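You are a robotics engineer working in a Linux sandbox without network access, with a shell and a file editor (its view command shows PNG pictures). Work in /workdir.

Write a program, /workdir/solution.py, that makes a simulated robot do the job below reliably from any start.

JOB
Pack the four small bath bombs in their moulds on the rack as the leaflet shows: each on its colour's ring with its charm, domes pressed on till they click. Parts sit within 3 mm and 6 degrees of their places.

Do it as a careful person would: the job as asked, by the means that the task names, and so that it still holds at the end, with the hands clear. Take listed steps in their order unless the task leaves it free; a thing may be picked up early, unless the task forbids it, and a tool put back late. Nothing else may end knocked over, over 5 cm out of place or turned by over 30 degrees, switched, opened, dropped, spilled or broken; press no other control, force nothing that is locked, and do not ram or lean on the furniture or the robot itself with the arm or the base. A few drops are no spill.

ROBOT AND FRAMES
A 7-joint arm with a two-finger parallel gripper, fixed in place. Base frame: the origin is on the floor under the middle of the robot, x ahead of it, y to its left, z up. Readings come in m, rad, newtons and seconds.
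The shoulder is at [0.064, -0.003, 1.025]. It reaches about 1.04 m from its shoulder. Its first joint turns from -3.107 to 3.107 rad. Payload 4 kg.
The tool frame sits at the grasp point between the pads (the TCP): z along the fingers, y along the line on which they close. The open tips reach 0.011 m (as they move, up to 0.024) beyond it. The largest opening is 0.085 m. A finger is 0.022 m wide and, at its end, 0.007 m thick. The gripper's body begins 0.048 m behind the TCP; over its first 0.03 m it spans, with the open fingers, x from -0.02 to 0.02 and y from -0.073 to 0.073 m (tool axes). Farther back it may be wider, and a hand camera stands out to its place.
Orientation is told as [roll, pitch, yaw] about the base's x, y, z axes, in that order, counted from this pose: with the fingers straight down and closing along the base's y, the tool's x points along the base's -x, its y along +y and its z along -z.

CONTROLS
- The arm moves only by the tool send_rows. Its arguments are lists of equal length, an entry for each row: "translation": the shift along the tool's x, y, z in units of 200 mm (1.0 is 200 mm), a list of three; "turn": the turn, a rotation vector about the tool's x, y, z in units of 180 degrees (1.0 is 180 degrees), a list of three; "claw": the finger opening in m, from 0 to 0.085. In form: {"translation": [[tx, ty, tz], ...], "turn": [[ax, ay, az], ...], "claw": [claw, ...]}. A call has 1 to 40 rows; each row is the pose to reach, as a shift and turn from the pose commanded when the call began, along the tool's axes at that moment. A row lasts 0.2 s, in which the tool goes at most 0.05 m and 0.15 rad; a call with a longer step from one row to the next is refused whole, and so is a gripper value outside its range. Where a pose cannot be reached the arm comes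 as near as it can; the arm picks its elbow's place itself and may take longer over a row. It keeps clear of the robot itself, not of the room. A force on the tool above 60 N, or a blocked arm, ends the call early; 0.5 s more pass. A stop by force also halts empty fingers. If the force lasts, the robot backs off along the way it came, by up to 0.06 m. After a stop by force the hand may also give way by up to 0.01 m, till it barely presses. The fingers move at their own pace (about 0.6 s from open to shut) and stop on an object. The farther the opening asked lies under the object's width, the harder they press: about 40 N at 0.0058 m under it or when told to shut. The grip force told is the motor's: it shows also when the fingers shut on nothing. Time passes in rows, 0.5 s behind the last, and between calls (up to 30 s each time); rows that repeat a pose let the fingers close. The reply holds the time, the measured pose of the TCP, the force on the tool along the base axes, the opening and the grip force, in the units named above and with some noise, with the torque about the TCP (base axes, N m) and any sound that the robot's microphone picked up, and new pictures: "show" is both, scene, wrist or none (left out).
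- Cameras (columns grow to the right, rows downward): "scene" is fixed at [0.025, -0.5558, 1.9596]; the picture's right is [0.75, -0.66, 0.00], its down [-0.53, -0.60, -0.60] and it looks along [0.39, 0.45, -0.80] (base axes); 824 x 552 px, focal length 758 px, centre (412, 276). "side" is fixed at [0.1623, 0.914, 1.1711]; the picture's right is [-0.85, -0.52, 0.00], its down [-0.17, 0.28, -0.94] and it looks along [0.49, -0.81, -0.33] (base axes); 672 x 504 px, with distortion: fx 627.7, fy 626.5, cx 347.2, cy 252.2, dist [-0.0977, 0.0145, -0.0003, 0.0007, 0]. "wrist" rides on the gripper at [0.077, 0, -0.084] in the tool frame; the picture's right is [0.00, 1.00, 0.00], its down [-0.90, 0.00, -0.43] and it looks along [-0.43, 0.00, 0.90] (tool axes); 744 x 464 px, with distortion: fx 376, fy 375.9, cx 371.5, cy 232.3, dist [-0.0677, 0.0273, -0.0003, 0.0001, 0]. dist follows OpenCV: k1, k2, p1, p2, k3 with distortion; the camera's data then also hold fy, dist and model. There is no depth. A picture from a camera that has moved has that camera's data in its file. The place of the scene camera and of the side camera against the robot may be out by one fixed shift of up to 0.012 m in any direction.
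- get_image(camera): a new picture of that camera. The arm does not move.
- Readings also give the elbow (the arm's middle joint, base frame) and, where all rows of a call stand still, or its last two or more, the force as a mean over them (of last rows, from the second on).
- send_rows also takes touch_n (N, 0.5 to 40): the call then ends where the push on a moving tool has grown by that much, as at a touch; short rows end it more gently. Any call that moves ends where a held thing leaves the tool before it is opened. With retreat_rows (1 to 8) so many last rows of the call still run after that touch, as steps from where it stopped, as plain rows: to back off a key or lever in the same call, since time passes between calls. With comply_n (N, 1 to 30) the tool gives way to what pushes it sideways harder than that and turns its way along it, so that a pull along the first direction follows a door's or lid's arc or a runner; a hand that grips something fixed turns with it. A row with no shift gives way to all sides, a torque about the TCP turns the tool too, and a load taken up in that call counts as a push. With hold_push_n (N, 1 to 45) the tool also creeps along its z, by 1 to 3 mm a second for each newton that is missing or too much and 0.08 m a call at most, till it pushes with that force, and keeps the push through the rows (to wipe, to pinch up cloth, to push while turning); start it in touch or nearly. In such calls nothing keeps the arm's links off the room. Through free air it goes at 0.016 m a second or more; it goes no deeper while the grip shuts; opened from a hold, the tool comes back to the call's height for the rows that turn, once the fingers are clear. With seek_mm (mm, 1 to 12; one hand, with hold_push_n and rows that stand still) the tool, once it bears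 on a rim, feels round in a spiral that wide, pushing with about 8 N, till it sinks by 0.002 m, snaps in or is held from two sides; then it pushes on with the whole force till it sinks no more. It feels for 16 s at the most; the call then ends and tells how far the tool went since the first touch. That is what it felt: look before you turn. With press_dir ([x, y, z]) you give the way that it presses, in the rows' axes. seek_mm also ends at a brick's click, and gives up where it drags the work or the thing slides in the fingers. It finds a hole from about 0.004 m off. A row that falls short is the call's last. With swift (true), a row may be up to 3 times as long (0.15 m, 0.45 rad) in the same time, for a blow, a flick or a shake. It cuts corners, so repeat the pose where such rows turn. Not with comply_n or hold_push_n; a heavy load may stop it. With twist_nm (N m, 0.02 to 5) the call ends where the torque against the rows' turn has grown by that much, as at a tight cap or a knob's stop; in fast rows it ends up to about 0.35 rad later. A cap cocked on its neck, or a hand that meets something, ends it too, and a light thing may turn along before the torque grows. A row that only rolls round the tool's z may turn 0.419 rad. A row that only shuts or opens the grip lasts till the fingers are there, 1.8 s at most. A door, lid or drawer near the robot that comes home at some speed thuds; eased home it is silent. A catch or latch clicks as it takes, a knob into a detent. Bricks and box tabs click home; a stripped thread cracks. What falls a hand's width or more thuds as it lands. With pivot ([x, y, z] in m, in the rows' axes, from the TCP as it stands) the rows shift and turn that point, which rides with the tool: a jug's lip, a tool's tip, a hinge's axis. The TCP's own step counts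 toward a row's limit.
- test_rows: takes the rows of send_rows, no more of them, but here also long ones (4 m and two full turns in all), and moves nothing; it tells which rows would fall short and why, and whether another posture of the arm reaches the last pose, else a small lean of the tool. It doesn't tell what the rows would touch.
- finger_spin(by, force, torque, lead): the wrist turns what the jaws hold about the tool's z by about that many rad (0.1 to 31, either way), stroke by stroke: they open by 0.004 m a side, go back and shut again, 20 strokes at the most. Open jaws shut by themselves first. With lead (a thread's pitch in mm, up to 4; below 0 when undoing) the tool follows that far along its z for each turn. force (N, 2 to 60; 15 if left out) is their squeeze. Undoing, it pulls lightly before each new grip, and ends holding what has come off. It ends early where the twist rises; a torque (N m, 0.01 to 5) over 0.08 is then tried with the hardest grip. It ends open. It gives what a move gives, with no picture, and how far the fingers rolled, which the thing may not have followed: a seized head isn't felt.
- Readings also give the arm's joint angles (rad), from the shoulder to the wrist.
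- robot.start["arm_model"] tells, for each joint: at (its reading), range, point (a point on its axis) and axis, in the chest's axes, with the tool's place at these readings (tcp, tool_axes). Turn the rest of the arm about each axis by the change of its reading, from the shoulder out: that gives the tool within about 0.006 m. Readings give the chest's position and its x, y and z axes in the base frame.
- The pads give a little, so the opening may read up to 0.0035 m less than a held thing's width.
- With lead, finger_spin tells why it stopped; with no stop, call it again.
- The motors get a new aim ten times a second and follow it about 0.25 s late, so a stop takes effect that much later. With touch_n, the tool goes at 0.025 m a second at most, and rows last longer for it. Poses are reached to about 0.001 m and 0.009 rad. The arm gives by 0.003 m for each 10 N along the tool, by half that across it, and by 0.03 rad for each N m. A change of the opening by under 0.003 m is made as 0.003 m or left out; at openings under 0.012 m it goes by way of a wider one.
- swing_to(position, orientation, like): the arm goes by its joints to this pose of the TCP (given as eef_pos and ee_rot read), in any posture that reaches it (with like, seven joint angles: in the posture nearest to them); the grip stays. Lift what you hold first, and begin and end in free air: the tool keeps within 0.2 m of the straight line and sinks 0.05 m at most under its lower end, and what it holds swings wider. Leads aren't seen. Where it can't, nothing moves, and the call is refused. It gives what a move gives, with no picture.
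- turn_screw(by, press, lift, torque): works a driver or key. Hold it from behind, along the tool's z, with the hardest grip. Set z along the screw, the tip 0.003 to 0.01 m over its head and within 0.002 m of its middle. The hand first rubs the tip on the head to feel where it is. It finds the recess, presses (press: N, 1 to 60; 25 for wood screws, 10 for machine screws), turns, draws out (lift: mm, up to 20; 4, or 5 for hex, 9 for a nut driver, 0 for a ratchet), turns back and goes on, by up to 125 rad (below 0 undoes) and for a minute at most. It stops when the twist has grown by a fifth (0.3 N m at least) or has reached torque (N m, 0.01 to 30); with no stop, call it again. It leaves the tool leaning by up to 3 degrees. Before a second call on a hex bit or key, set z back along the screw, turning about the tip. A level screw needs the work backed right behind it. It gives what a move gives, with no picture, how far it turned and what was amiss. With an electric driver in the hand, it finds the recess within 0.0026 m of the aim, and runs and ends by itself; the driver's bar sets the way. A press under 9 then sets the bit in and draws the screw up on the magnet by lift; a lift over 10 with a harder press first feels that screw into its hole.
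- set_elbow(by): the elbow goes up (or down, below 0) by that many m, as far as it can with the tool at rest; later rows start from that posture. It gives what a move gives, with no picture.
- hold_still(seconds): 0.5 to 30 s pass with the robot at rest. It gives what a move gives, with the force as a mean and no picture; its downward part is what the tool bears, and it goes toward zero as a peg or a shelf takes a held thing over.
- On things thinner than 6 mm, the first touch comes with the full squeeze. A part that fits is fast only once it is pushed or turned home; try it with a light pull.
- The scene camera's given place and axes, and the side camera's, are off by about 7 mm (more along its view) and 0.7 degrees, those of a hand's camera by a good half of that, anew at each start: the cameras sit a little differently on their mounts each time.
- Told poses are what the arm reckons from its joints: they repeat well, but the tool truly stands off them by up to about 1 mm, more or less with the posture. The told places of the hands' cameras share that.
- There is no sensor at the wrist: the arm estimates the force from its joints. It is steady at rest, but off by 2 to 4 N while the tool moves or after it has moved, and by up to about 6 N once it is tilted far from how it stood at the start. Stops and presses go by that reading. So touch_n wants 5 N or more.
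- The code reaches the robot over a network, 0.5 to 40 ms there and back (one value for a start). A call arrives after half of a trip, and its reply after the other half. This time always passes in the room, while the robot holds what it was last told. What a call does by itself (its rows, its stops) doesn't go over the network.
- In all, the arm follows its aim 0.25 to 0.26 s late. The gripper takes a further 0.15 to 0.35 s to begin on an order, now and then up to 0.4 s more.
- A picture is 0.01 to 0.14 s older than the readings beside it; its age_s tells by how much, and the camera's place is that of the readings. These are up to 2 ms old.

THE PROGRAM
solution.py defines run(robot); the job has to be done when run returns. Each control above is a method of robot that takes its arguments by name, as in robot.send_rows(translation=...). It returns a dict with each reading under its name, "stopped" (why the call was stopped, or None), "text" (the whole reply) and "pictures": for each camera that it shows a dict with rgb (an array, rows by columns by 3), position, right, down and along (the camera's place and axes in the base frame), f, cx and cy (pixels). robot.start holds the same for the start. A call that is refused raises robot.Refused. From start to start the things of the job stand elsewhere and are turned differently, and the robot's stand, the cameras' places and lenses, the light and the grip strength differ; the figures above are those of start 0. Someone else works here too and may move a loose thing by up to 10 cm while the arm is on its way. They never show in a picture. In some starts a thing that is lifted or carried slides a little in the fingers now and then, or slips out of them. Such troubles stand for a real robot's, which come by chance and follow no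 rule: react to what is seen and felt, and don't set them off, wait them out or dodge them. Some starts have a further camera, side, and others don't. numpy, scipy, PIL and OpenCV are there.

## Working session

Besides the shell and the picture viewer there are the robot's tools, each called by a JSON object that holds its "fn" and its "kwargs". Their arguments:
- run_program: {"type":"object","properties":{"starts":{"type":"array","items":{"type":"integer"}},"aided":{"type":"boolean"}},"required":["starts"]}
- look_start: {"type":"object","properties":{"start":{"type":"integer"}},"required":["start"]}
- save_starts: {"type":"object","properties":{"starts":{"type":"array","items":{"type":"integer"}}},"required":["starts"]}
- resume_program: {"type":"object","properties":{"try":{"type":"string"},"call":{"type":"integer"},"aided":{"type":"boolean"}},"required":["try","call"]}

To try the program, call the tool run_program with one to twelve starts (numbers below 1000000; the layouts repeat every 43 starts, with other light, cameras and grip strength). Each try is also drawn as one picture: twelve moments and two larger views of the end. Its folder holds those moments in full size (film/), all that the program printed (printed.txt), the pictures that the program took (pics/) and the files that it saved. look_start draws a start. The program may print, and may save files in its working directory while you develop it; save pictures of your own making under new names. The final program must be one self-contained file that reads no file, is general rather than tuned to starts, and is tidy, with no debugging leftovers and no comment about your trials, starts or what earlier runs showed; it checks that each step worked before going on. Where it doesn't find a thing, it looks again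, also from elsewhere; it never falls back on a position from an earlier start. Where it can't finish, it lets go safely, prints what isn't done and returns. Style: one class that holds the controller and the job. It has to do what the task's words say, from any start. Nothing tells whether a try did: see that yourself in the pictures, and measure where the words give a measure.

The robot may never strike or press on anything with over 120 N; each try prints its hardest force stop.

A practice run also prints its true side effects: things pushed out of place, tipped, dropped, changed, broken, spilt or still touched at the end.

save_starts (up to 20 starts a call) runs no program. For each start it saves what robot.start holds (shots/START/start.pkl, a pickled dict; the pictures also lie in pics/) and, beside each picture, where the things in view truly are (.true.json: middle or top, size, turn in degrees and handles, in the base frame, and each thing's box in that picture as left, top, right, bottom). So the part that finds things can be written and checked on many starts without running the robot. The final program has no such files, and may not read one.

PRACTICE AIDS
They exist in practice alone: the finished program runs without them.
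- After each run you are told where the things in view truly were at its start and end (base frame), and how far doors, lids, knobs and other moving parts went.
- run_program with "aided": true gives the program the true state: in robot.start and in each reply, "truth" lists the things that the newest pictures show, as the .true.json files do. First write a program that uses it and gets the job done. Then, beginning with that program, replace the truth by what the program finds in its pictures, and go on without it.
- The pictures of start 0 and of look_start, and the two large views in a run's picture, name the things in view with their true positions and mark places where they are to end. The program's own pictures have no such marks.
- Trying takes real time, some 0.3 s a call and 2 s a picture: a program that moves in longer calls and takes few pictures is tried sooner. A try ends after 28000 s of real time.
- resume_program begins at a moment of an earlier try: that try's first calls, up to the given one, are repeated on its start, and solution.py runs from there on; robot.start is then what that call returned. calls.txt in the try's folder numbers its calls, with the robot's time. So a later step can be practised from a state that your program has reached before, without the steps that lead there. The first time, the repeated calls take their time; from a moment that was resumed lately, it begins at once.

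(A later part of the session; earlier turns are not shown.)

```bash
cd /workdir; cat src/4_plan.py
```

```text
    # ------------------------------------------------------------------ planning views and grasps

    def look(self, target, distance, others=(), extent=(0.035, 0.035), without=None, slant=0.0, wrist=None):
        """Take a shot of a place from about this slant, and from another side than the other shots; wrist asks for a roll."""
        ways = np.vstack([UP] + [circle(np.sin(angle), np.cos(angle), 12) for angle in np.array([15, 30, 45]) * DEG])
        yaw, pitch, outward = combinations(np.arange(0, 360, 15), [25, 12, 0], [0, 12, 25]).T * DEG
        hinge = unit(np.cross(target - SHOULDER, UP))
        turns = rot(outward[:, None] * hinge) @ rot(yaw[:, None] * UP) @ rot(pitch[:, None] * [0, 1, 0]) @ FINGERS_DOWN
        way, turn = combinations(range(len(ways)), range(len(turns))).astype(int).T
        ways, turns = ways[way], turns[turn]
        eyes = target + distance * ways
        places = eyes - turns @ CAMERA_AT
        local = (target + circle(1.0, count=8) * [*extent, 0] - eyes[:, None]) @ turns @ CAMERA_AXES
        x, y = np.moveaxis(local[..., :2] / np.maximum(local[..., 2:], 1e-3), -1, 0)
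        outside = np.max([abs(x) - 0.85, -0.55 - y, y - 0.2, 0 * x], 0)
        shade = np.linalg.norm((places - 0.11 * turns[:, :, 2] - target)[:, :2], axis=1)
        slack = self.slack(places, turns)
        unwanted = (0.3 if wrist is None else 5) * self.wrist_travel(places, turns, wrist)
        cost = (30 * outside.mean(1) + (x * x + y * y).mean(1) + 1.5 * np.exp(-(shade / 0.08) ** 2)
                + ((np.arccos(ways[:, 2]) - slant) / (50 * DEG if others else 25 * DEG)) ** 2 + 2 * ramp(slack, 1, 0.4)
                + unwanted + 0.5 * tilt(turns @ FINGERS_DOWN) ** 2)
        for shot in others:
            cost += 5 * np.exp(-(np.linalg.norm(ways - unit(shot.eye.p - target), axis=1) / 0.55) ** 2)
        best = np.argsort(np.where(slack > 0.4, cost, cost + 100))[:500]
        obstacles = self.obstacles(without)
        sight = target + ways[best, None] * np.arange(0.035, 0.12, 0.015)[:, None]
        cost = (cost[best] + 100 * (slack[best] <= 0.4) + 3 * ramp(self.gap(sight, obstacles).min(1), 0.012, -0.005)
                + 200 * ramp(self.hand_gap(places[best], turns[best], OPEN, self.obstacles()), 0.015, -0.05)
                + 50 * ramp(self.hand_gap(places[best], turns[best], OPEN, self.keep_outs), 0.0, -0.05))
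        k = best[cost.argmin()]
        self.travel(pose(places[k], turns[k]), show="wrist")
        return self.snap()

    def snap(self):
        """A shot from where the hand is, with the picture that came with the last move if there is one."""
        if self.picture is None:
            self.picture = self.robot.get_image(camera="wrist")["pictures"]["wrist"]
        return self.develop(self.picture)

    def contacts(self, name, closing):
        """For each closing direction across a part: the outermost contacts (along, across), two on each side."""
        kind = self.kind(name)
        if kind != "charm":
            return np.tile(RADIUS[kind] * np.array([(1, 0), (1, 0), (-1, 0), (-1, 0)]), (len(closing), 1, 1))
        outline = self.charm_model(name).edges[0]
        along, across = closing @ outline.T, np.cross(UP, closing) @ outline.T
        found = []
        for side in (1, -1):
            extreme = side * (side * along).max(1)
            touching = np.where(abs(along - extreme[:, None]) < 0.25 * MM, across, np.nan)
            found += [np.c_[extreme, np.nanmin(touching, 1)], np.c_[extreme, np.nanmax(touching, 1)]]
        return np.stack(found, 1)

    def grasps(self, part):
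        """The ways to take a part where it lies: tool poses in the part's frame, with widths and costs."""
        charm = self.kind(part.name) == "charm"
        low, high = GRIP_BAND[self.kind(part.name)]
        spin, pitch = combinations(np.arange(0, 360, 5 if charm else 10), np.arange(-180, 180, 7.5)).T * DEG
        closing = np.c_[np.cos(spin), np.sin(spin), 0 * spin]
        across = np.cross(UP, closing)
        approach = -np.cos(pitch)[:, None] * UP + np.sin(pitch)[:, None] * across
        turns = np.stack([np.cross(closing, approach), closing, approach], -1)
        contacts = self.contacts(part.name, closing)
        width = contacts[:, 0, 0] - contacts[:, 2, 0]
        skew = np.maximum(contacts[:, 0, 1] - contacts[:, 3, 1], contacts[:, 2, 1] - contacts[:, 1, 1]).clip(0) / width
        points = contacts[..., :1] * closing[:, None] + contacts[..., 1:] * across[:, None] + UP * (low + high) / 2
        usable = ((approach @ part.R[2] < -np.cos(MOST_SLANT)) & (abs(closing @ part.R[2]) < 0.45) & (skew < 0.25)
                  & (self.slack(part.p, part.R @ turns) > 0.2))
        depths = np.array([1.3, 0.8, 0.5, 0.15] + [-0.15] * charm) * (high - low) / 2
        shifts = np.array([-8, -4, 0, 4, 8] if charm else [0]) * MM
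        k, depth, shift = combinations(np.flatnonzero(usable), depths, shifts).T
        k = k.astype(int)
        turns, width, points = turns[k], width[k], points[k]
        tips = points.mean(1) + turns[:, :, 2] * depth[:, None] + turns[:, :, 0] * shift[:, None]
        band = np.linspace(low - high, high - low, 16)[:, None] / 2 * UP
        on_pad = (points[:, :, None] + band - tips[:, None, None]) @ turns[:, None]
        cover = ((abs(on_pad[..., 0]) < 10 * MM) & (on_pad[..., 2] < 0)).mean(2).min(1) * (high - low)
        cost = ((skew[k] / 0.12) ** 2 + (np.maximum(8 * MM - cover, 0) / (2.5 * MM)) ** 2 + (shift / (8 * MM)) ** 2
                + 0.5 * (tilt(turns @ FINGERS_DOWN) / (45 * DEG)) ** 2)
        keep = cover > 2.9 * MM
        places = tips - turns[:, :, 2] * self.tip(width)[:, None]
        found = Record(p=places[keep], R=turns[keep], width=width[keep], cost=cost[keep])
        if charm and abs(part.R[2, 2]) < 0.6:
            return Record(**{key: np.concatenate([vars(found)[key], more])
                             for key, more in vars(self.face_grasps()).items()})
        return found

    def face_grasps(self):
        """The ways to take a charm that lies on its edge by its face and the end of its peg."""
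        spin, side, depth, shift = combinations(np.arange(0, 360, 7.5) * DEG, [-1, 1], np.arange(-1.5, 5, 1.5) * MM,
                                                np.arange(-8, 9, 4) * MM).T
        approach, closing = np.c_[np.cos(spin), np.sin(spin), 0 * spin], side[:, None] * UP
        across, width = np.cross(closing, approach), PLATE + PEG_LENGTH
        return Record(p=approach * (depth - self.tip(width))[:, None] + across * shift[:, None],
                      R=np.stack([across, closing, approach], -1), width=width + 0 * spin,
                      cost=4 + (depth / (3 * MM) - 1.5) ** 2 + (shift / (6 * MM)) ** 2)

    def pose_cost(self, places, turns):
        """The cost of tool poses: their slant, how near the arm's limits they are, and whether the like was blocked."""
        slack, slant, blocked = self.slack(places, turns), tilt(turns @ FINGERS_DOWN), False
        for snag in self.snags:
            alike = (turns * snag.R).sum((-2, -1)) > 1 + 2 * np.cos(20 * DEG)
            blocked = blocked | alike & (np.linalg.norm(places - snag.p, axis=-1) < 25 * MM)
        cost = (slant / (25 * DEG)) ** 2 + 2 * ramp(slack, 1, 0.45) + 25 * blocked
        return np.where((slack > 0.45) & (slant < MOST_SLANT), cost, np.inf)

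    def room_cost(self, places, turns, width, spare, obstacles):
        """The cost of how near the hand comes to things, with the fingers on a part and open round it."""
        near = [thing for thing in obstacles if self.gap(places[::20], [thing]).min() < 0.13]
        gap = np.minimum(self.hand_gap(places, turns, width, near), self.hand_gap(places, turns, width + spare, near))
        return (np.where(gap > 0.3 * MM, 4 * ramp(gap, 3 * MM, 0) ** 2 + 0.5 * ramp(gap, 8 * MM, 0), np.inf)
                + 20 * ramp(self.hand_gap(places, turns, width + spare, self.keep_outs), 0, -0.03))

    def surface_points(self, name):
        """Points that span a part, in its own frame."""
        kind = self.kind(name)
        if kind == "charm":
            return self.charm_model(name).corners
        return np.vstack([circle(radius * MM, z * MM, 12) for radius, z in OUTER_CIRCLES[kind]])

    def seat_targets(self, part, seat):
        """Poses on the seat, each with its turns; a charm may also go in turned wrongly, to be taken again from above."""
        period = 360 / SYMMETRY.get(part.name, 24)
        yaws = np.union1d(np.arange(0, 360, period), np.arange(0, 360, 15))
        costs = np.where(yaws % period == 0, 0, np.inf if self.on_seat(part, seat) else 8)
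        return [Record(p=seat.p, R=seat.R, yaws=yaws * DEG, costs=costs + lift / MM, lift=lift, seated=True)
                for lift in np.array([0, 1.5, 3, 5]) * MM]

    def rest_targets(self, part):
        """Poses on a free spot, more upright than the part is now or turned about, to take it anew from there."""
        spots = np.append(part.p[:2], self.table + TRAY_FLOOR)[None]
        if self.tray:
            lane = combinations([17 * MM], np.arange(-0.1, 0.11, 0.025), [TRAY_FLOOR - TRAY_RIM])
            spots = np.vstack([spots, placed(self.tray, lane)])
        obstacles, rim = self.obstacles(part), circle(RADIUS[self.kind(part.name)], 10 * MM, 12)
        room = (np.minimum(self.gap(spots[:, None] + rim, obstacles).min(1), 5 * MM)
                + 0.1 * np.minimum(self.gap(spots + UP * 0.05, obstacles), 0.04)
                - 0.003 * np.linalg.norm(spots - SHOULDER, axis=1) - MM * (np.arange(len(spots)) == 0))
        turns = [np.eye(3), part.R] + [rot([lean, 0, 0]) @ rot(UP * spin) for lean, spin in
                                       combinations([45, 75, 82, 90], np.arange(0, 360, 15)) * DEG
                                       if lean < tilt(part.R) - 20 * DEG]
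        yaws, points = np.arange(0, 360, 20) * DEG, self.surface_points(part.name)
        return [Record(p=spots[room.argmax()] - UP * (points @ R[2]).min(), R=R, yaws=yaws, lift=lift, seated=False,
                       costs=0 * yaws + 15 + tilt(R) / (4 * DEG) + lift / (2 * MM))
                for R in turns for lift in (0, 3 * MM, 6 * MM)]

    def plan(self, part, seat):
        """The cheapest grasp and target for a part: on its seat if the hand can do that, else on a free spot."""
        grasps, obstacles = self.grasps(part), self.obstacles(part)
        places, turns = placed(part, grasps.p), part.R @ grasps.R
        grasps.cost += self.pose_cost(places, turns) + 0.1 * self.wrist_travel(places, turns)
        grasps.spare = np.zeros(len(places))
        usable = np.flatnonzero(np.isfinite(grasps.cost))
        for k in np.array_split(usable, len(usable) // 1000 + 1) if len(usable) else []:
            wide, narrow = (self.room_cost(places[k], turns[k], grasps.width[k], spare, obstacles) for spare in SPARES)
            grasps.cost[k] += np.minimum(wide, narrow + 1)
            grasps.spare[k] = np.where(wide < narrow + 1, *SPARES)
        best = Record(cost=1e3, grasp=None)
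        for target in self.seat_targets(part, seat) + self.rest_targets(part):
            slant = tilt(target.R @ grasps.R @ FINGERS_DOWN)
            hopeful = (slant < MOST_SLANT) & (grasps.cost + target.costs.min() < best.cost)
            if hopeful.any():
                best = self.pair_up(Record(**{key: v[hopeful] for key, v in vars(grasps).items()}), target, obstacles, best)
        return best if best.grasp else None

    def pair_up(self, grasps, target, obstacles, best):
        """Improve on a plan with some grasp and some turn of this target; pairs are checked from the likeliest on."""
        beneath = [thing for thing in obstacles if self.gap(target.p - UP * np.arange(0, 0.08, 0.004)[:, None], [thing]).min() < 0]
        offsets, turns, middle = grasps.p @ target.R.T, target.R @ grasps.R, target.p + UP * target.lift
        spins = rot(target.yaws[:, None] * UP)
        places, spun = middle + offsets @ np.swapaxes(spins, 1, 2), spins[:, None] @ turns
        costs = grasps.cost + target.costs[:, None] + self.pose_cost(places, spun)
        bounds = costs + self.room_cost(middle + offsets, turns, grasps.width, RELEASE, beneath)
        order = np.argsort(bounds, axis=None)
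        for start in range(0, min(len(order), 30000), 500):
            t, g = np.unravel_index(order[start:start + 500], costs.shape)
            if bounds[t[0], g[0]] > best.cost - 0.3:
                break
            total = costs[t, g] + self.room_cost(places[t, g], spun[t, g], grasps.width[g], RELEASE, obstacles)
            t, g = t[total.argmin()], g[total.argmin()]
            if total.min() < best.cost:
                best = Record(grasp=pose(grasps.p[g], grasps.R[g]), width=grasps.width[g], spare=grasps.spare[g], cost=total.min(),
                              target=Record(p=target.p, R=spins[t] @ target.R, lift=target.lift, seated=target.seated))
        return best
```

```bash
cd /workdir; cat src/5_job.py
```

```text
    # ------------------------------------------------------------------ finding things

    def lookouts(self):
        """Shots from high over the table, a stretch at a time."""
        for y, yaw in ((0.0, -20), (0.2, -10), (-0.25, -45), (0.35, 10), (-0.1, -100)):
            self.travel(pose([0.56 - 0.2 * abs(y), y, SHOULDER[2] + 0.075],
                             rot(UP * yaw * DEG) @ rot([0, 5 * DEG, 0]) @ FINGERS_DOWN), show="wrist")
            yield self.snap()

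    def survey(self):
        """Find the rack and the leaflet, and what to keep out of. False if there is no rack to be seen."""
        for shot in self.lookouts():
            if self.rack is None:
                rack = self.spot_rack(shot, self.table + np.arange(-0.045, 0.09, 0.03))
                if rack is None:
                    continue
                self.balance_white(shot, rack)
                self.rack, first = self.fit_rack(shot, rack, 0.03)[0], shot
                self.table = self.rack.p[2] - RACK_HEIGHT
            self.leaflet = self.spot_leaflet(shot)
            if self.leaflet:
                break
        if self.rack is None:
            return False
        self.keep_outs = [self.block(pose(self.rack.p + [ahead + 0.5, left, 0]), [0.5, half], height, 0.06)
                          for ahead, left, half, height in KEEP_OUTS]
        self.calibrate([first])
        return True

    def calibrate(self, shots):
        """Measure the camera's mount on the rings, and the table's height by touching the rack's middle."""
        for _ in range(3):
            for distance, wrist in ((0.3, 2.6), (0.24, 1.4), (0.3, 0.0), (0.25, -1.4)):
                shots.append(self.look(self.rack.p, distance, shots[1:], (0.085, 0.085), wrist=wrist))
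                self.track_rack(shots[-1:])
            shots = [shot for shot in shots if self.fit_rack(shot, self.rack)[1] > 0.5] or shots
            seen, support = self.fit_mount(shots, self.rack, 0.02)
            if support > 0.6 and len(shots) > 2:
                break
            shots = shots[-1:]
        self.rack, self.table = pose(seen.p, seen.R), seen.p[2] - RACK_HEIGHT
        self.balance_white(shots[-1], seen)
        height = self.feel(0 * UP, 12 * MM)
        if height is not None and abs(height) < 6 * MM:
            seen.p[2] += height - abs(self.tool.R[2, :2]) @ [11 * MM, 7 * MM]
            self.fit_mount(shots, seen, 0.1 * MM)
            self.rack.p[2], self.table = seen.p[2], seen.p[2] - RACK_HEIGHT
        self.rise(0.03)

    def feel(self, spot, beyond):
        """Bring the shut fingertips down on a spot in the rack's frame. Gives how far above it they touched, or None."""
        point = placed(self.rack, spot)
        yaw, outward = combinations(np.arange(0, 360, 15), np.arange(0, 30, 2)).T * DEG
        turns = rot(outward[:, None] * unit(np.cross(point - SHOULDER, UP))) @ rot(yaw[:, None] * UP) @ FINGERS_DOWN
        places = point - self.tip(0) * turns[:, :, 2]
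        k = np.argmin(self.pose_cost(places, turns) + self.room_cost(places + 0.02 * UP, turns, 0, 0, self.obstacles())
                      + 0.01 * self.wrist_travel(places, turns))
        if not self.come_over(pose(places[k] + 0.03 * UP, turns[k]), 0.0):
            return None
        goal = pose(placed(self.rack, spot) - self.tip(0) * self.tool.R[:, 2], self.tool.R)
        if self.move(pose(goal.p + 0.01 * UP, goal.R), touch_n=TOUCH_N):
            self.move(pose(goal.p - beyond * UP, goal.R), 2 * MM, touch_n=TOUCH_N)
        height = self.tool.p[2] - goal.p[2]
        return height if self.stopped or height > 3 * MM - beyond else None

    def come_over(self, goal, opening=OPEN):
        """Go to a pose over the rack, following the rack if it is moved meanwhile. Gives a shot from there, or None."""
        local, looked = joined(inverse(self.rack), goal), False
        for _ in range(5):
            if not self.travel(joined(self.rack, local), opening, show="wrist"):
                break
            shot = self.snap()
            if not self.track_rack([shot]) and not looked:
                looked = self.find_rack_again()
            elif np.linalg.norm(placed(self.rack, local.p) - self.tool.p) < 8 * MM:
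                return shot
        return None

    def carry_along(self, old, new, half):
        """A rack or tray has moved: so have the parts on it."""
        change = joined(new, inverse(old))
        for part in self.parts:
            if (abs((part.p - old.p) @ old.R)[:2] < half).all() and not (self.held and part is self.held.part):
                vars(part).update(vars(joined(change, part)))

    def track_rack(self, shots):
        """Find the rack anew in the last of these shots that shows it. False if none does."""
        for shot in reversed(shots):
            rack, support = self.fit_rack(shot, self.rack)
            if support < 0.4:
                rack = self.spot_rack(shot, [self.rack.p[2]])
                rack, support = self.fit_rack(shot, rack) if rack else (None, 0)
            if support >= 0.4:
                self.carry_along(self.rack, rack, RACK_HALF)
                self.rack = rack
                return True
        return False

    def find_rack_again(self):
        """The rack is not in the hand's view any more: look for it from above, then from high up."""
        return (self.track_rack([self.look(self.rack.p, 0.32, extent=(0.12, 0.12))])
                or any(self.track_rack([shot]) for shot in self.lookouts()))

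    def track_tray(self, shot):
        tray = self.tray and self.fit_tray(shot, self.tray) or self.spot_tray(shot)
        if tray and self.tray:
            self.carry_along(self.tray, tray, TRAY_HALF)
        self.tray = tray or self.tray

    def stations(self):
        return [np.append(self.rack.p[:2] + shift, self.table) for shift in STATIONS]

    def take_stock(self, middle, wanted=None):
        """Look at a stretch of the table from two sides and note the loose parts; gives doubtful ones of one name."""
        shots, finds, doubtful = [], [], []
        for distance in (0.35, 0.32):
            shots.append(self.look(middle, distance, shots, (0.11, 0.19)))
        if middle[1] > self.rack.p[1] + 0.1:
            self.track_tray(shots[0])
        self.parts = [part for part in self.parts if part.name not in RIMS or self.is_packed(part)
                      or np.linalg.norm((part.p - middle)[:2] / [0.09, 0.17]) > 1]
        for name in dict.fromkeys(self.part_name(*step) for step in STEPS if step not in self.packed):
            for place in self.spot_parts(name, shots, middle, 0.25):
                found = self.fit_part(name, shots, pose(place), LOOSE, search=True)
                if found and found.support > 0.7 and getattr(found, "misfit", 0) < 1.6:
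                    finds.append((found.support + found.sure, Record(name=name, p=found.p, R=found.R)))
                    if name not in RIMS and self.is_plausible(name, found.p):
                        break
                elif name == wanted:
                    doubtful.append(Record(name=name, **vars(pose(place))))
        for _, part in sorted(finds, key=lambda find: -find[0]):
            if self.is_plausible(part.name, part.p):
                self.note(part)
        return [part for part in doubtful if self.is_plausible(wanted, part.p)][:3]

    def is_plausible(self, name, places):
        """Whether a loose part can lie at these places: at a likely height, and where no other thing is."""
        height = places[..., 2] - self.table - HALF_HEIGHT[self.kind(name)]
        likely = (height > -6 * MM) & (height < np.where(self.on_rack(places, 30 * MM), 72 * MM, 30 * MM))
        if self.leaflet:
            local = (places - self.leaflet.p) @ self.leaflet.R
            likely &= (local[..., 2] > 10 * MM) | (abs(local[..., 0] - LEAFLET_MIDDLE[0]) > LEAFLET_HALF[0])
        for part in self.parts:
            if name in RIMS and part.name in RIMS and (part.name != name or self.is_packed(part)):
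                apart = places - part.p
                likely &= (np.linalg.norm(apart[..., :2], axis=-1) > 45 * MM) | (apart[..., 2] > 18 * MM)
                if (name, part.name) == ("dome", "cup"):
                    likely &= np.linalg.norm(apart - UP * (RIMS["cup"][1] - RIMS["dome"][1]), axis=-1) > 25 * MM
        return likely

    def note(self, part):
        """Enter a part in the list, in place of what was known of it."""
        self.parts = [other for other in self.parts if other.name != part.name or self.is_packed(other)
                      or part.name in RIMS and np.linalg.norm(other.p - part.p) > 30 * MM] + [part]

    def is_packed(self, part):
        return any(part is other for other in self.packed.values())

    def on_rack(self, places, margin=10 * MM):
        return (abs((places - self.rack.p) @ self.rack.R)[..., :2] < RACK_HALF + margin).all(-1)

    def inspect(self, part, settled=False):
        """Measure a part from close by; a settled one is known to a few millimetres and degrees. False if it is not there."""
        shots, found, name = [], None, part.name
        while len(shots) < (6 if name in SYMMETRY else 4) and not self.is_sure(found):
            guess = found or part
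            shots.append(self.look(guess.p, 0.18, shots, without=part, slant=30 * DEG * (name == "dome")))
            if len(shots) == 1 and self.on_rack(part.p):
                self.track_rack(shots)
            if len(shots) < 2 + (name in SYMMETRY and not settled):
                continue
            found = self.fit_part(name, shots, part, NEAR) if settled else None
            if not self.is_sure(found):
                places = self.spot_parts(name, shots, guess.p, 0.03) + [guess.p]
                found = self.fit_part(name, shots, pose(places[0], guess.R), LOOSE, search=True) or found
            if name in RIMS and not self.is_sure(found):
                found = self.spot_fallen(name, shots, guess.p) or found
            if found and not self.is_plausible(name, found.p) or not (found or places[1:]):
                return False
        if found is None or name in RIMS and not found.sure:
            return False
        part.p, part.R = found.p, found.R
        return True

    @staticmethod
    def is_sure(found):
        return found is not None and found.sure

    def find(self, name, near):
        """The loose part of this name that is nearest to a place, measured afresh; None if none is found anywhere."""
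        near = near.copy()
        for station in [None, near] + self.stations():
            doubtful = [] if station is None else self.take_stock(np.append(station[:2], self.table), name)
            known = [part for part in self.parts if part.name == name and not self.is_packed(part)]
            for part in sorted(known, key=lambda other: np.linalg.norm(other.p - near)) + doubtful:
                there = self.inspect(part)
                self.parts = [other for other in self.parts if other is not part]
                if there:
                    self.note(part)
                    return part
                if station is None:
                    near[:] = part.p
                    break
        return None

    # ------------------------------------------------------------------ handling

    def seat(self, name, colour):
        return joined(self.rack, pose(RINGS[colour] + UP * SEAT_HEIGHT[self.kind(name)]))

    @staticmethod
    def on_seat(part, seat):
        return np.linalg.norm(part.p - seat.p) < 6 * MM and tilt(part.R) < 20 * DEG

    def misplacement(self, part, colour):
        """How far a part is from its seat, as a share of what is allowed; height and a charm's lean are the least sure."""
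        seat = self.seat(part.name, colour)
        return max(np.linalg.norm((part.p - seat.p) * [1, 1, 0.75]) / PLACE_TOLERANCE,
                   self.turn_between(part.name, seat.R, part.R, 0.65) / TURN_TOLERANCE)

    @staticmethod
    def way_out(tool):
        """The steepest way up that runs along the pads."""
        return unit(UP - tool.R[:, 1] * tool.R[2, 1])

    def back_off(self, part):
        self.move(pose(self.tool.p + self.way_out(self.tool) * self.depth(part), self.tool.R), 8 * MM)

    def depth(self, part):
        """From how far above the hand comes down slowly on a part."""
        return 2 * HALF_HEIGHT[self.kind(part.name)] + 10 * MM

    def is_still_there(self, part):
        seen = self.fit_part(part.name, [self.snap()], part, SHIFTED)
        return seen is not None and np.linalg.norm(seen.p - part.p) < 2.5 * MM

    def see_in_hand(self, shot):
        """Measure how the held part sits in the fingers now; one shot does not tell a round part's lean."""
        local = Record(**{**vars(shot), "eye": joined(inverse(self.tool), shot.eye)})
        name = self.held.part.name
        seen = self.fit_part(name, [local], self.held.pose, RIM_IN_HAND if name in RIMS else IN_HAND)
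        if self.is_sure(seen):
            self.held.pose = pose(seen.p, seen.R if name in SYMMETRY else self.held.pose.R)

    def pick(self, part, plan, wary):
        """Close the fingers on a part. False if it has been moved meanwhile or is not felt between them."""
        goal = joined(part, plan.grasp)
        if not self.travel(pose(goal.p + self.way_out(goal) * self.depth(part), goal.R), plan.width + plan.spare):
            return False
        self.move(goal, 5 * MM, touch_n=TOUCH_N, show="wrist")
        expected = joined(inverse(self.tool), part)
        if np.linalg.norm(self.tool.p - goal.p) > 2.5 * MM:
            self.snags.append(goal)
        elif not wary or self.is_still_there(part):
            self.set_claw(plan.width - SQUEEZE)
            if self.grip > 8 and abs(self.width - plan.width) < 4.5 * MM:
                expected.p[1] = inverse(plan.grasp).p[1]
                self.held = Record(part=part, pose=expected, width=max(plan.width, self.width),
                                   points=placed(expected, self.surface_points(part.name)))
                return True
            self.set_claw(plan.width + plan.spare)
        self.back_off(part)
        return False

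    def holding(self):
        """Whether the part is still between the fingers; if not, it is noted as lying a little way back on their path."""
        if self.held and (self.grip < 4 or "left the tool" in (self.stopped or "")):
            behind = (self.came_from - self.tool.p)[:2]
            behind = unit(behind) * min(np.linalg.norm(behind), 0.025)
            vars(self.held.part).update(vars(pose(np.append(self.tool.p[:2] + behind, self.table + 0.03))))
            self.held = None
        return self.held is not None

    def put(self, target, colour):
        """Carry the held part to its target and let go of it there. False unless it now sits on its seat."""
        part = self.held.part
        seated = target.seated and self.put_on_seat(target, colour)
        if not seated and self.holding():
            self.lay_down(Record(p=part.p, R=part.R, lift=0) if target.seated else target)
        if not self.holding():
            return False
        self.let_go()
        return seated

    def over(self, target):
        """The tool's pose with the held part some way above a target."""
        goal = joined(target, inverse(self.held.pose))
        return pose(goal.p + UP * self.depth(self.held.part), goal.R)

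    def put_on_seat(self, target, colour):
        """Lower the held part into its seat, trying a little to each side where it meets an edge. False if it stays out."""
        name, turn = self.held.part.name, self.rack.R.T @ target.R
        for nudge in [0 * UP, 0 * UP] + list(circle(1.3 * MM, count=4)):
            shot = self.holding() and self.come_over(self.over(pose(self.aim(name, colour), self.rack.R @ turn)))
            if self.holding() and shot:
                self.see_in_hand(shot)
                if self.set_down(pose(self.aim(name, colour) + nudge, self.rack.R @ turn), target.lift):
                    return True
        return False

    def lay_down(self, target):
        """Set the held part down on a spot off the rack, or where it hangs if the arm does not get there."""
        for _ in range(2):
            if self.holding() and self.travel(self.over(target), show="wrist") and self.holding():
                self.see_in_hand(self.snap())
                self.set_down(target, target.lift)
                return
        if self.holding():
            self.lower()

    def lower(self):
        """Bring the held part straight down till it rests on something."""
        height = placed(self.tool, self.held.points)[:, 2].min() - self.table
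        self.move(pose(self.tool.p - UP * height, self.tool.R), touch_n=TOUCH_N)

    def let_go(self):
        held, self.held = self.held, None
        vars(held.part).update(vars(joined(self.tool, held.pose)))
        self.set_claw(held.width + RELEASE)
        self.back_off(held.part)

    def aim(self, name, colour):
        """Where a part has to go: a charm's peg aims between its seat and the hole of the ball."""
        seat = self.seat(name, colour).p
        if name in SYMMETRY:
            seat[:2] += 0.6 * (placed(self.packed["ball", colour], UP * BALL_RADIUS / 2) - seat)[:2]
        return seat

    def set_down(self, target, lift):
        """Lower the held part on its target, or to within lift of it. False if it meets something before it is there."""
        turn = target.R @ self.held.pose.R.T
        goal = pose(target.p - turn @ self.held.pose.p, turn)
        above = pose(goal.p + UP * 12 * MM, goal.R)
        for _ in range(3):
            self.move(above, 5 * MM, touch_n=TOUCH_N)
            if self.stopped or np.linalg.norm((self.tool.p - above.p)[:2]) < 0.5 * MM:
                break
        if not self.stopped:
            self.move(pose(goal.p + UP * (lift - 1.5 * MM), goal.R), 2 * MM, touch_n=TOUCH_N)
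        if self.tool.p[2] - goal.p[2] > max(lift + 3 * MM, SETTLES_FROM[self.kind(self.held.part.name)]):
            self.snags.append(goal)
            return False
        return True

    def press(self, dome, colour):
        """Feel for a dome on its seat, and press it down with the shut fingertips till it clicks. False if it isn't there."""
        clicks = self.clicks
        height = self.feel(RINGS[colour] + UP * (SEAT_HEIGHT["dome"] + HALF_HEIGHT["dome"]), 8 * MM)
        if height is not None:
            dome.p, dome.R = self.seat("dome", colour).p + UP * max(height, 0), self.rack.R
            spot, rest = self.tool, self.force[2]
            for _ in range(14 if height < 6 * MM else 0):
                if self.clicks > clicks or self.force[2] - rest > PRESS_N or not self.move(
                        pose(np.append(spot.p[:2], self.tool.p[2] - 4 * MM), spot.R)):
                    break
        self.rise(0.05)
        return height is not None

    # ------------------------------------------------------------------ the job

    @staticmethod
    def part_name(stage, colour):
        return {"ball": colour + " ball", "charm": CHARMS[colour]}.get(stage, stage)

    def bring(self, stage, colour):
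        """Get one part on its seat, and a dome pressed on. False if that did not work out."""
        name, part, balked, clicks = self.part_name(stage, colour), None, 0, self.clicks
        near = self.tray.p if self.tray and stage not in RIMS else self.seat(name, colour).p
        self.snags = []
        for attempt in range(ATTEMPTS + 1):
            part = part or self.find(name, near)
            if part is None:
                return False
            good_enough = min(0.7 + 0.04 * attempt + 0.12 * balked, 1)
            if self.clicks > clicks if stage == "dome" else self.misplacement(part, colour) < good_enough:
                self.packed[stage, colour] = part
                return True
            plan = self.plan(part, self.seat(name, colour))
            if attempt == ATTEMPTS or balked > (5 if plan else 1):
                return False
            wary = balked < 2 and not (stage == "dome" and self.on_rack(part.p))
            picked = plan is not None and self.pick(part, plan, wary)
            balked = 0 if picked else balked + 1
            settled = picked and self.put(plan.target, colour)
            seat, near = self.seat(name, colour), part.p
            if stage == "dome":
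                known = self.clicks > clicks or np.linalg.norm((near - seat.p)[:2]) < 25 * MM and self.press(part, colour)
            else:
                known = settled and self.inspect(part, True)
            part = part if known else None
        return False

    def review(self, stage):
        """Look over a finished step; a part that has left its seat since counts as loose again."""
        shots = []
        for _ in range(2):
            shots.append(self.look(self.rack.p + UP * SEAT_HEIGHT[stage], 0.22, shots, (0.07, 0.07)))
        self.track_rack(shots)
        for colour in CHARMS:
            part = self.packed[stage, colour]
            seen = self.fit_part(part.name, shots, part, NEAR)
            if seen is None or self.misplacement(Record(name=part.name, p=seen.p, R=seen.R), colour) > 0.8:
                del self.packed[stage, colour]
                if self.inspect(part, True) and self.misplacement(part, colour) < 1:
                    self.packed[stage, colour] = part

    def finish(self, stage):
        """Do one step of the leaflet on all four rings, the far ones first. False if a ring is left without its part."""
        for _ in range(3):
            todo = [colour for colour in CHARMS if (stage, colour) not in self.packed]
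            todo.sort(key=lambda colour: -self.seat(stage, colour).p[0])
            brought = [self.bring(stage, colour) for colour in todo]
            if not any(brought):
                break
            if all(brought) and stage != "dome":
                self.review(stage)
            if all((stage, colour) in self.packed for colour in CHARMS):
                self.parts = [part for part in self.parts if self.is_packed(part) or self.kind(part.name) != stage]
                return True
        return False

    def pack(self):
        self.go_home()
        if self.survey():
            for station in self.stations()[:2]:
                self.take_stock(station)
            for stage in STAGES:
                if not self.finish(stage):
                    break

    def run(self):
        try:
            self.pack()
        except (ArithmeticError, ValueError, cv2.error) as error:
            print("A measurement could not be worked out:", error)
        if self.holding():
            self.lower()
            self.let_go()
        self.go_home()
        self.set_claw(OPEN)
        undone = [f"{stage} on the {colour} ring" for stage, colour in STEPS if (stage, colour) not in self.packed]
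        print("Not done: " + ", ".join(undone) if undone else "All four bath bombs are packed.")


def run(robot):
    BathBombPacker(robot).run()
```

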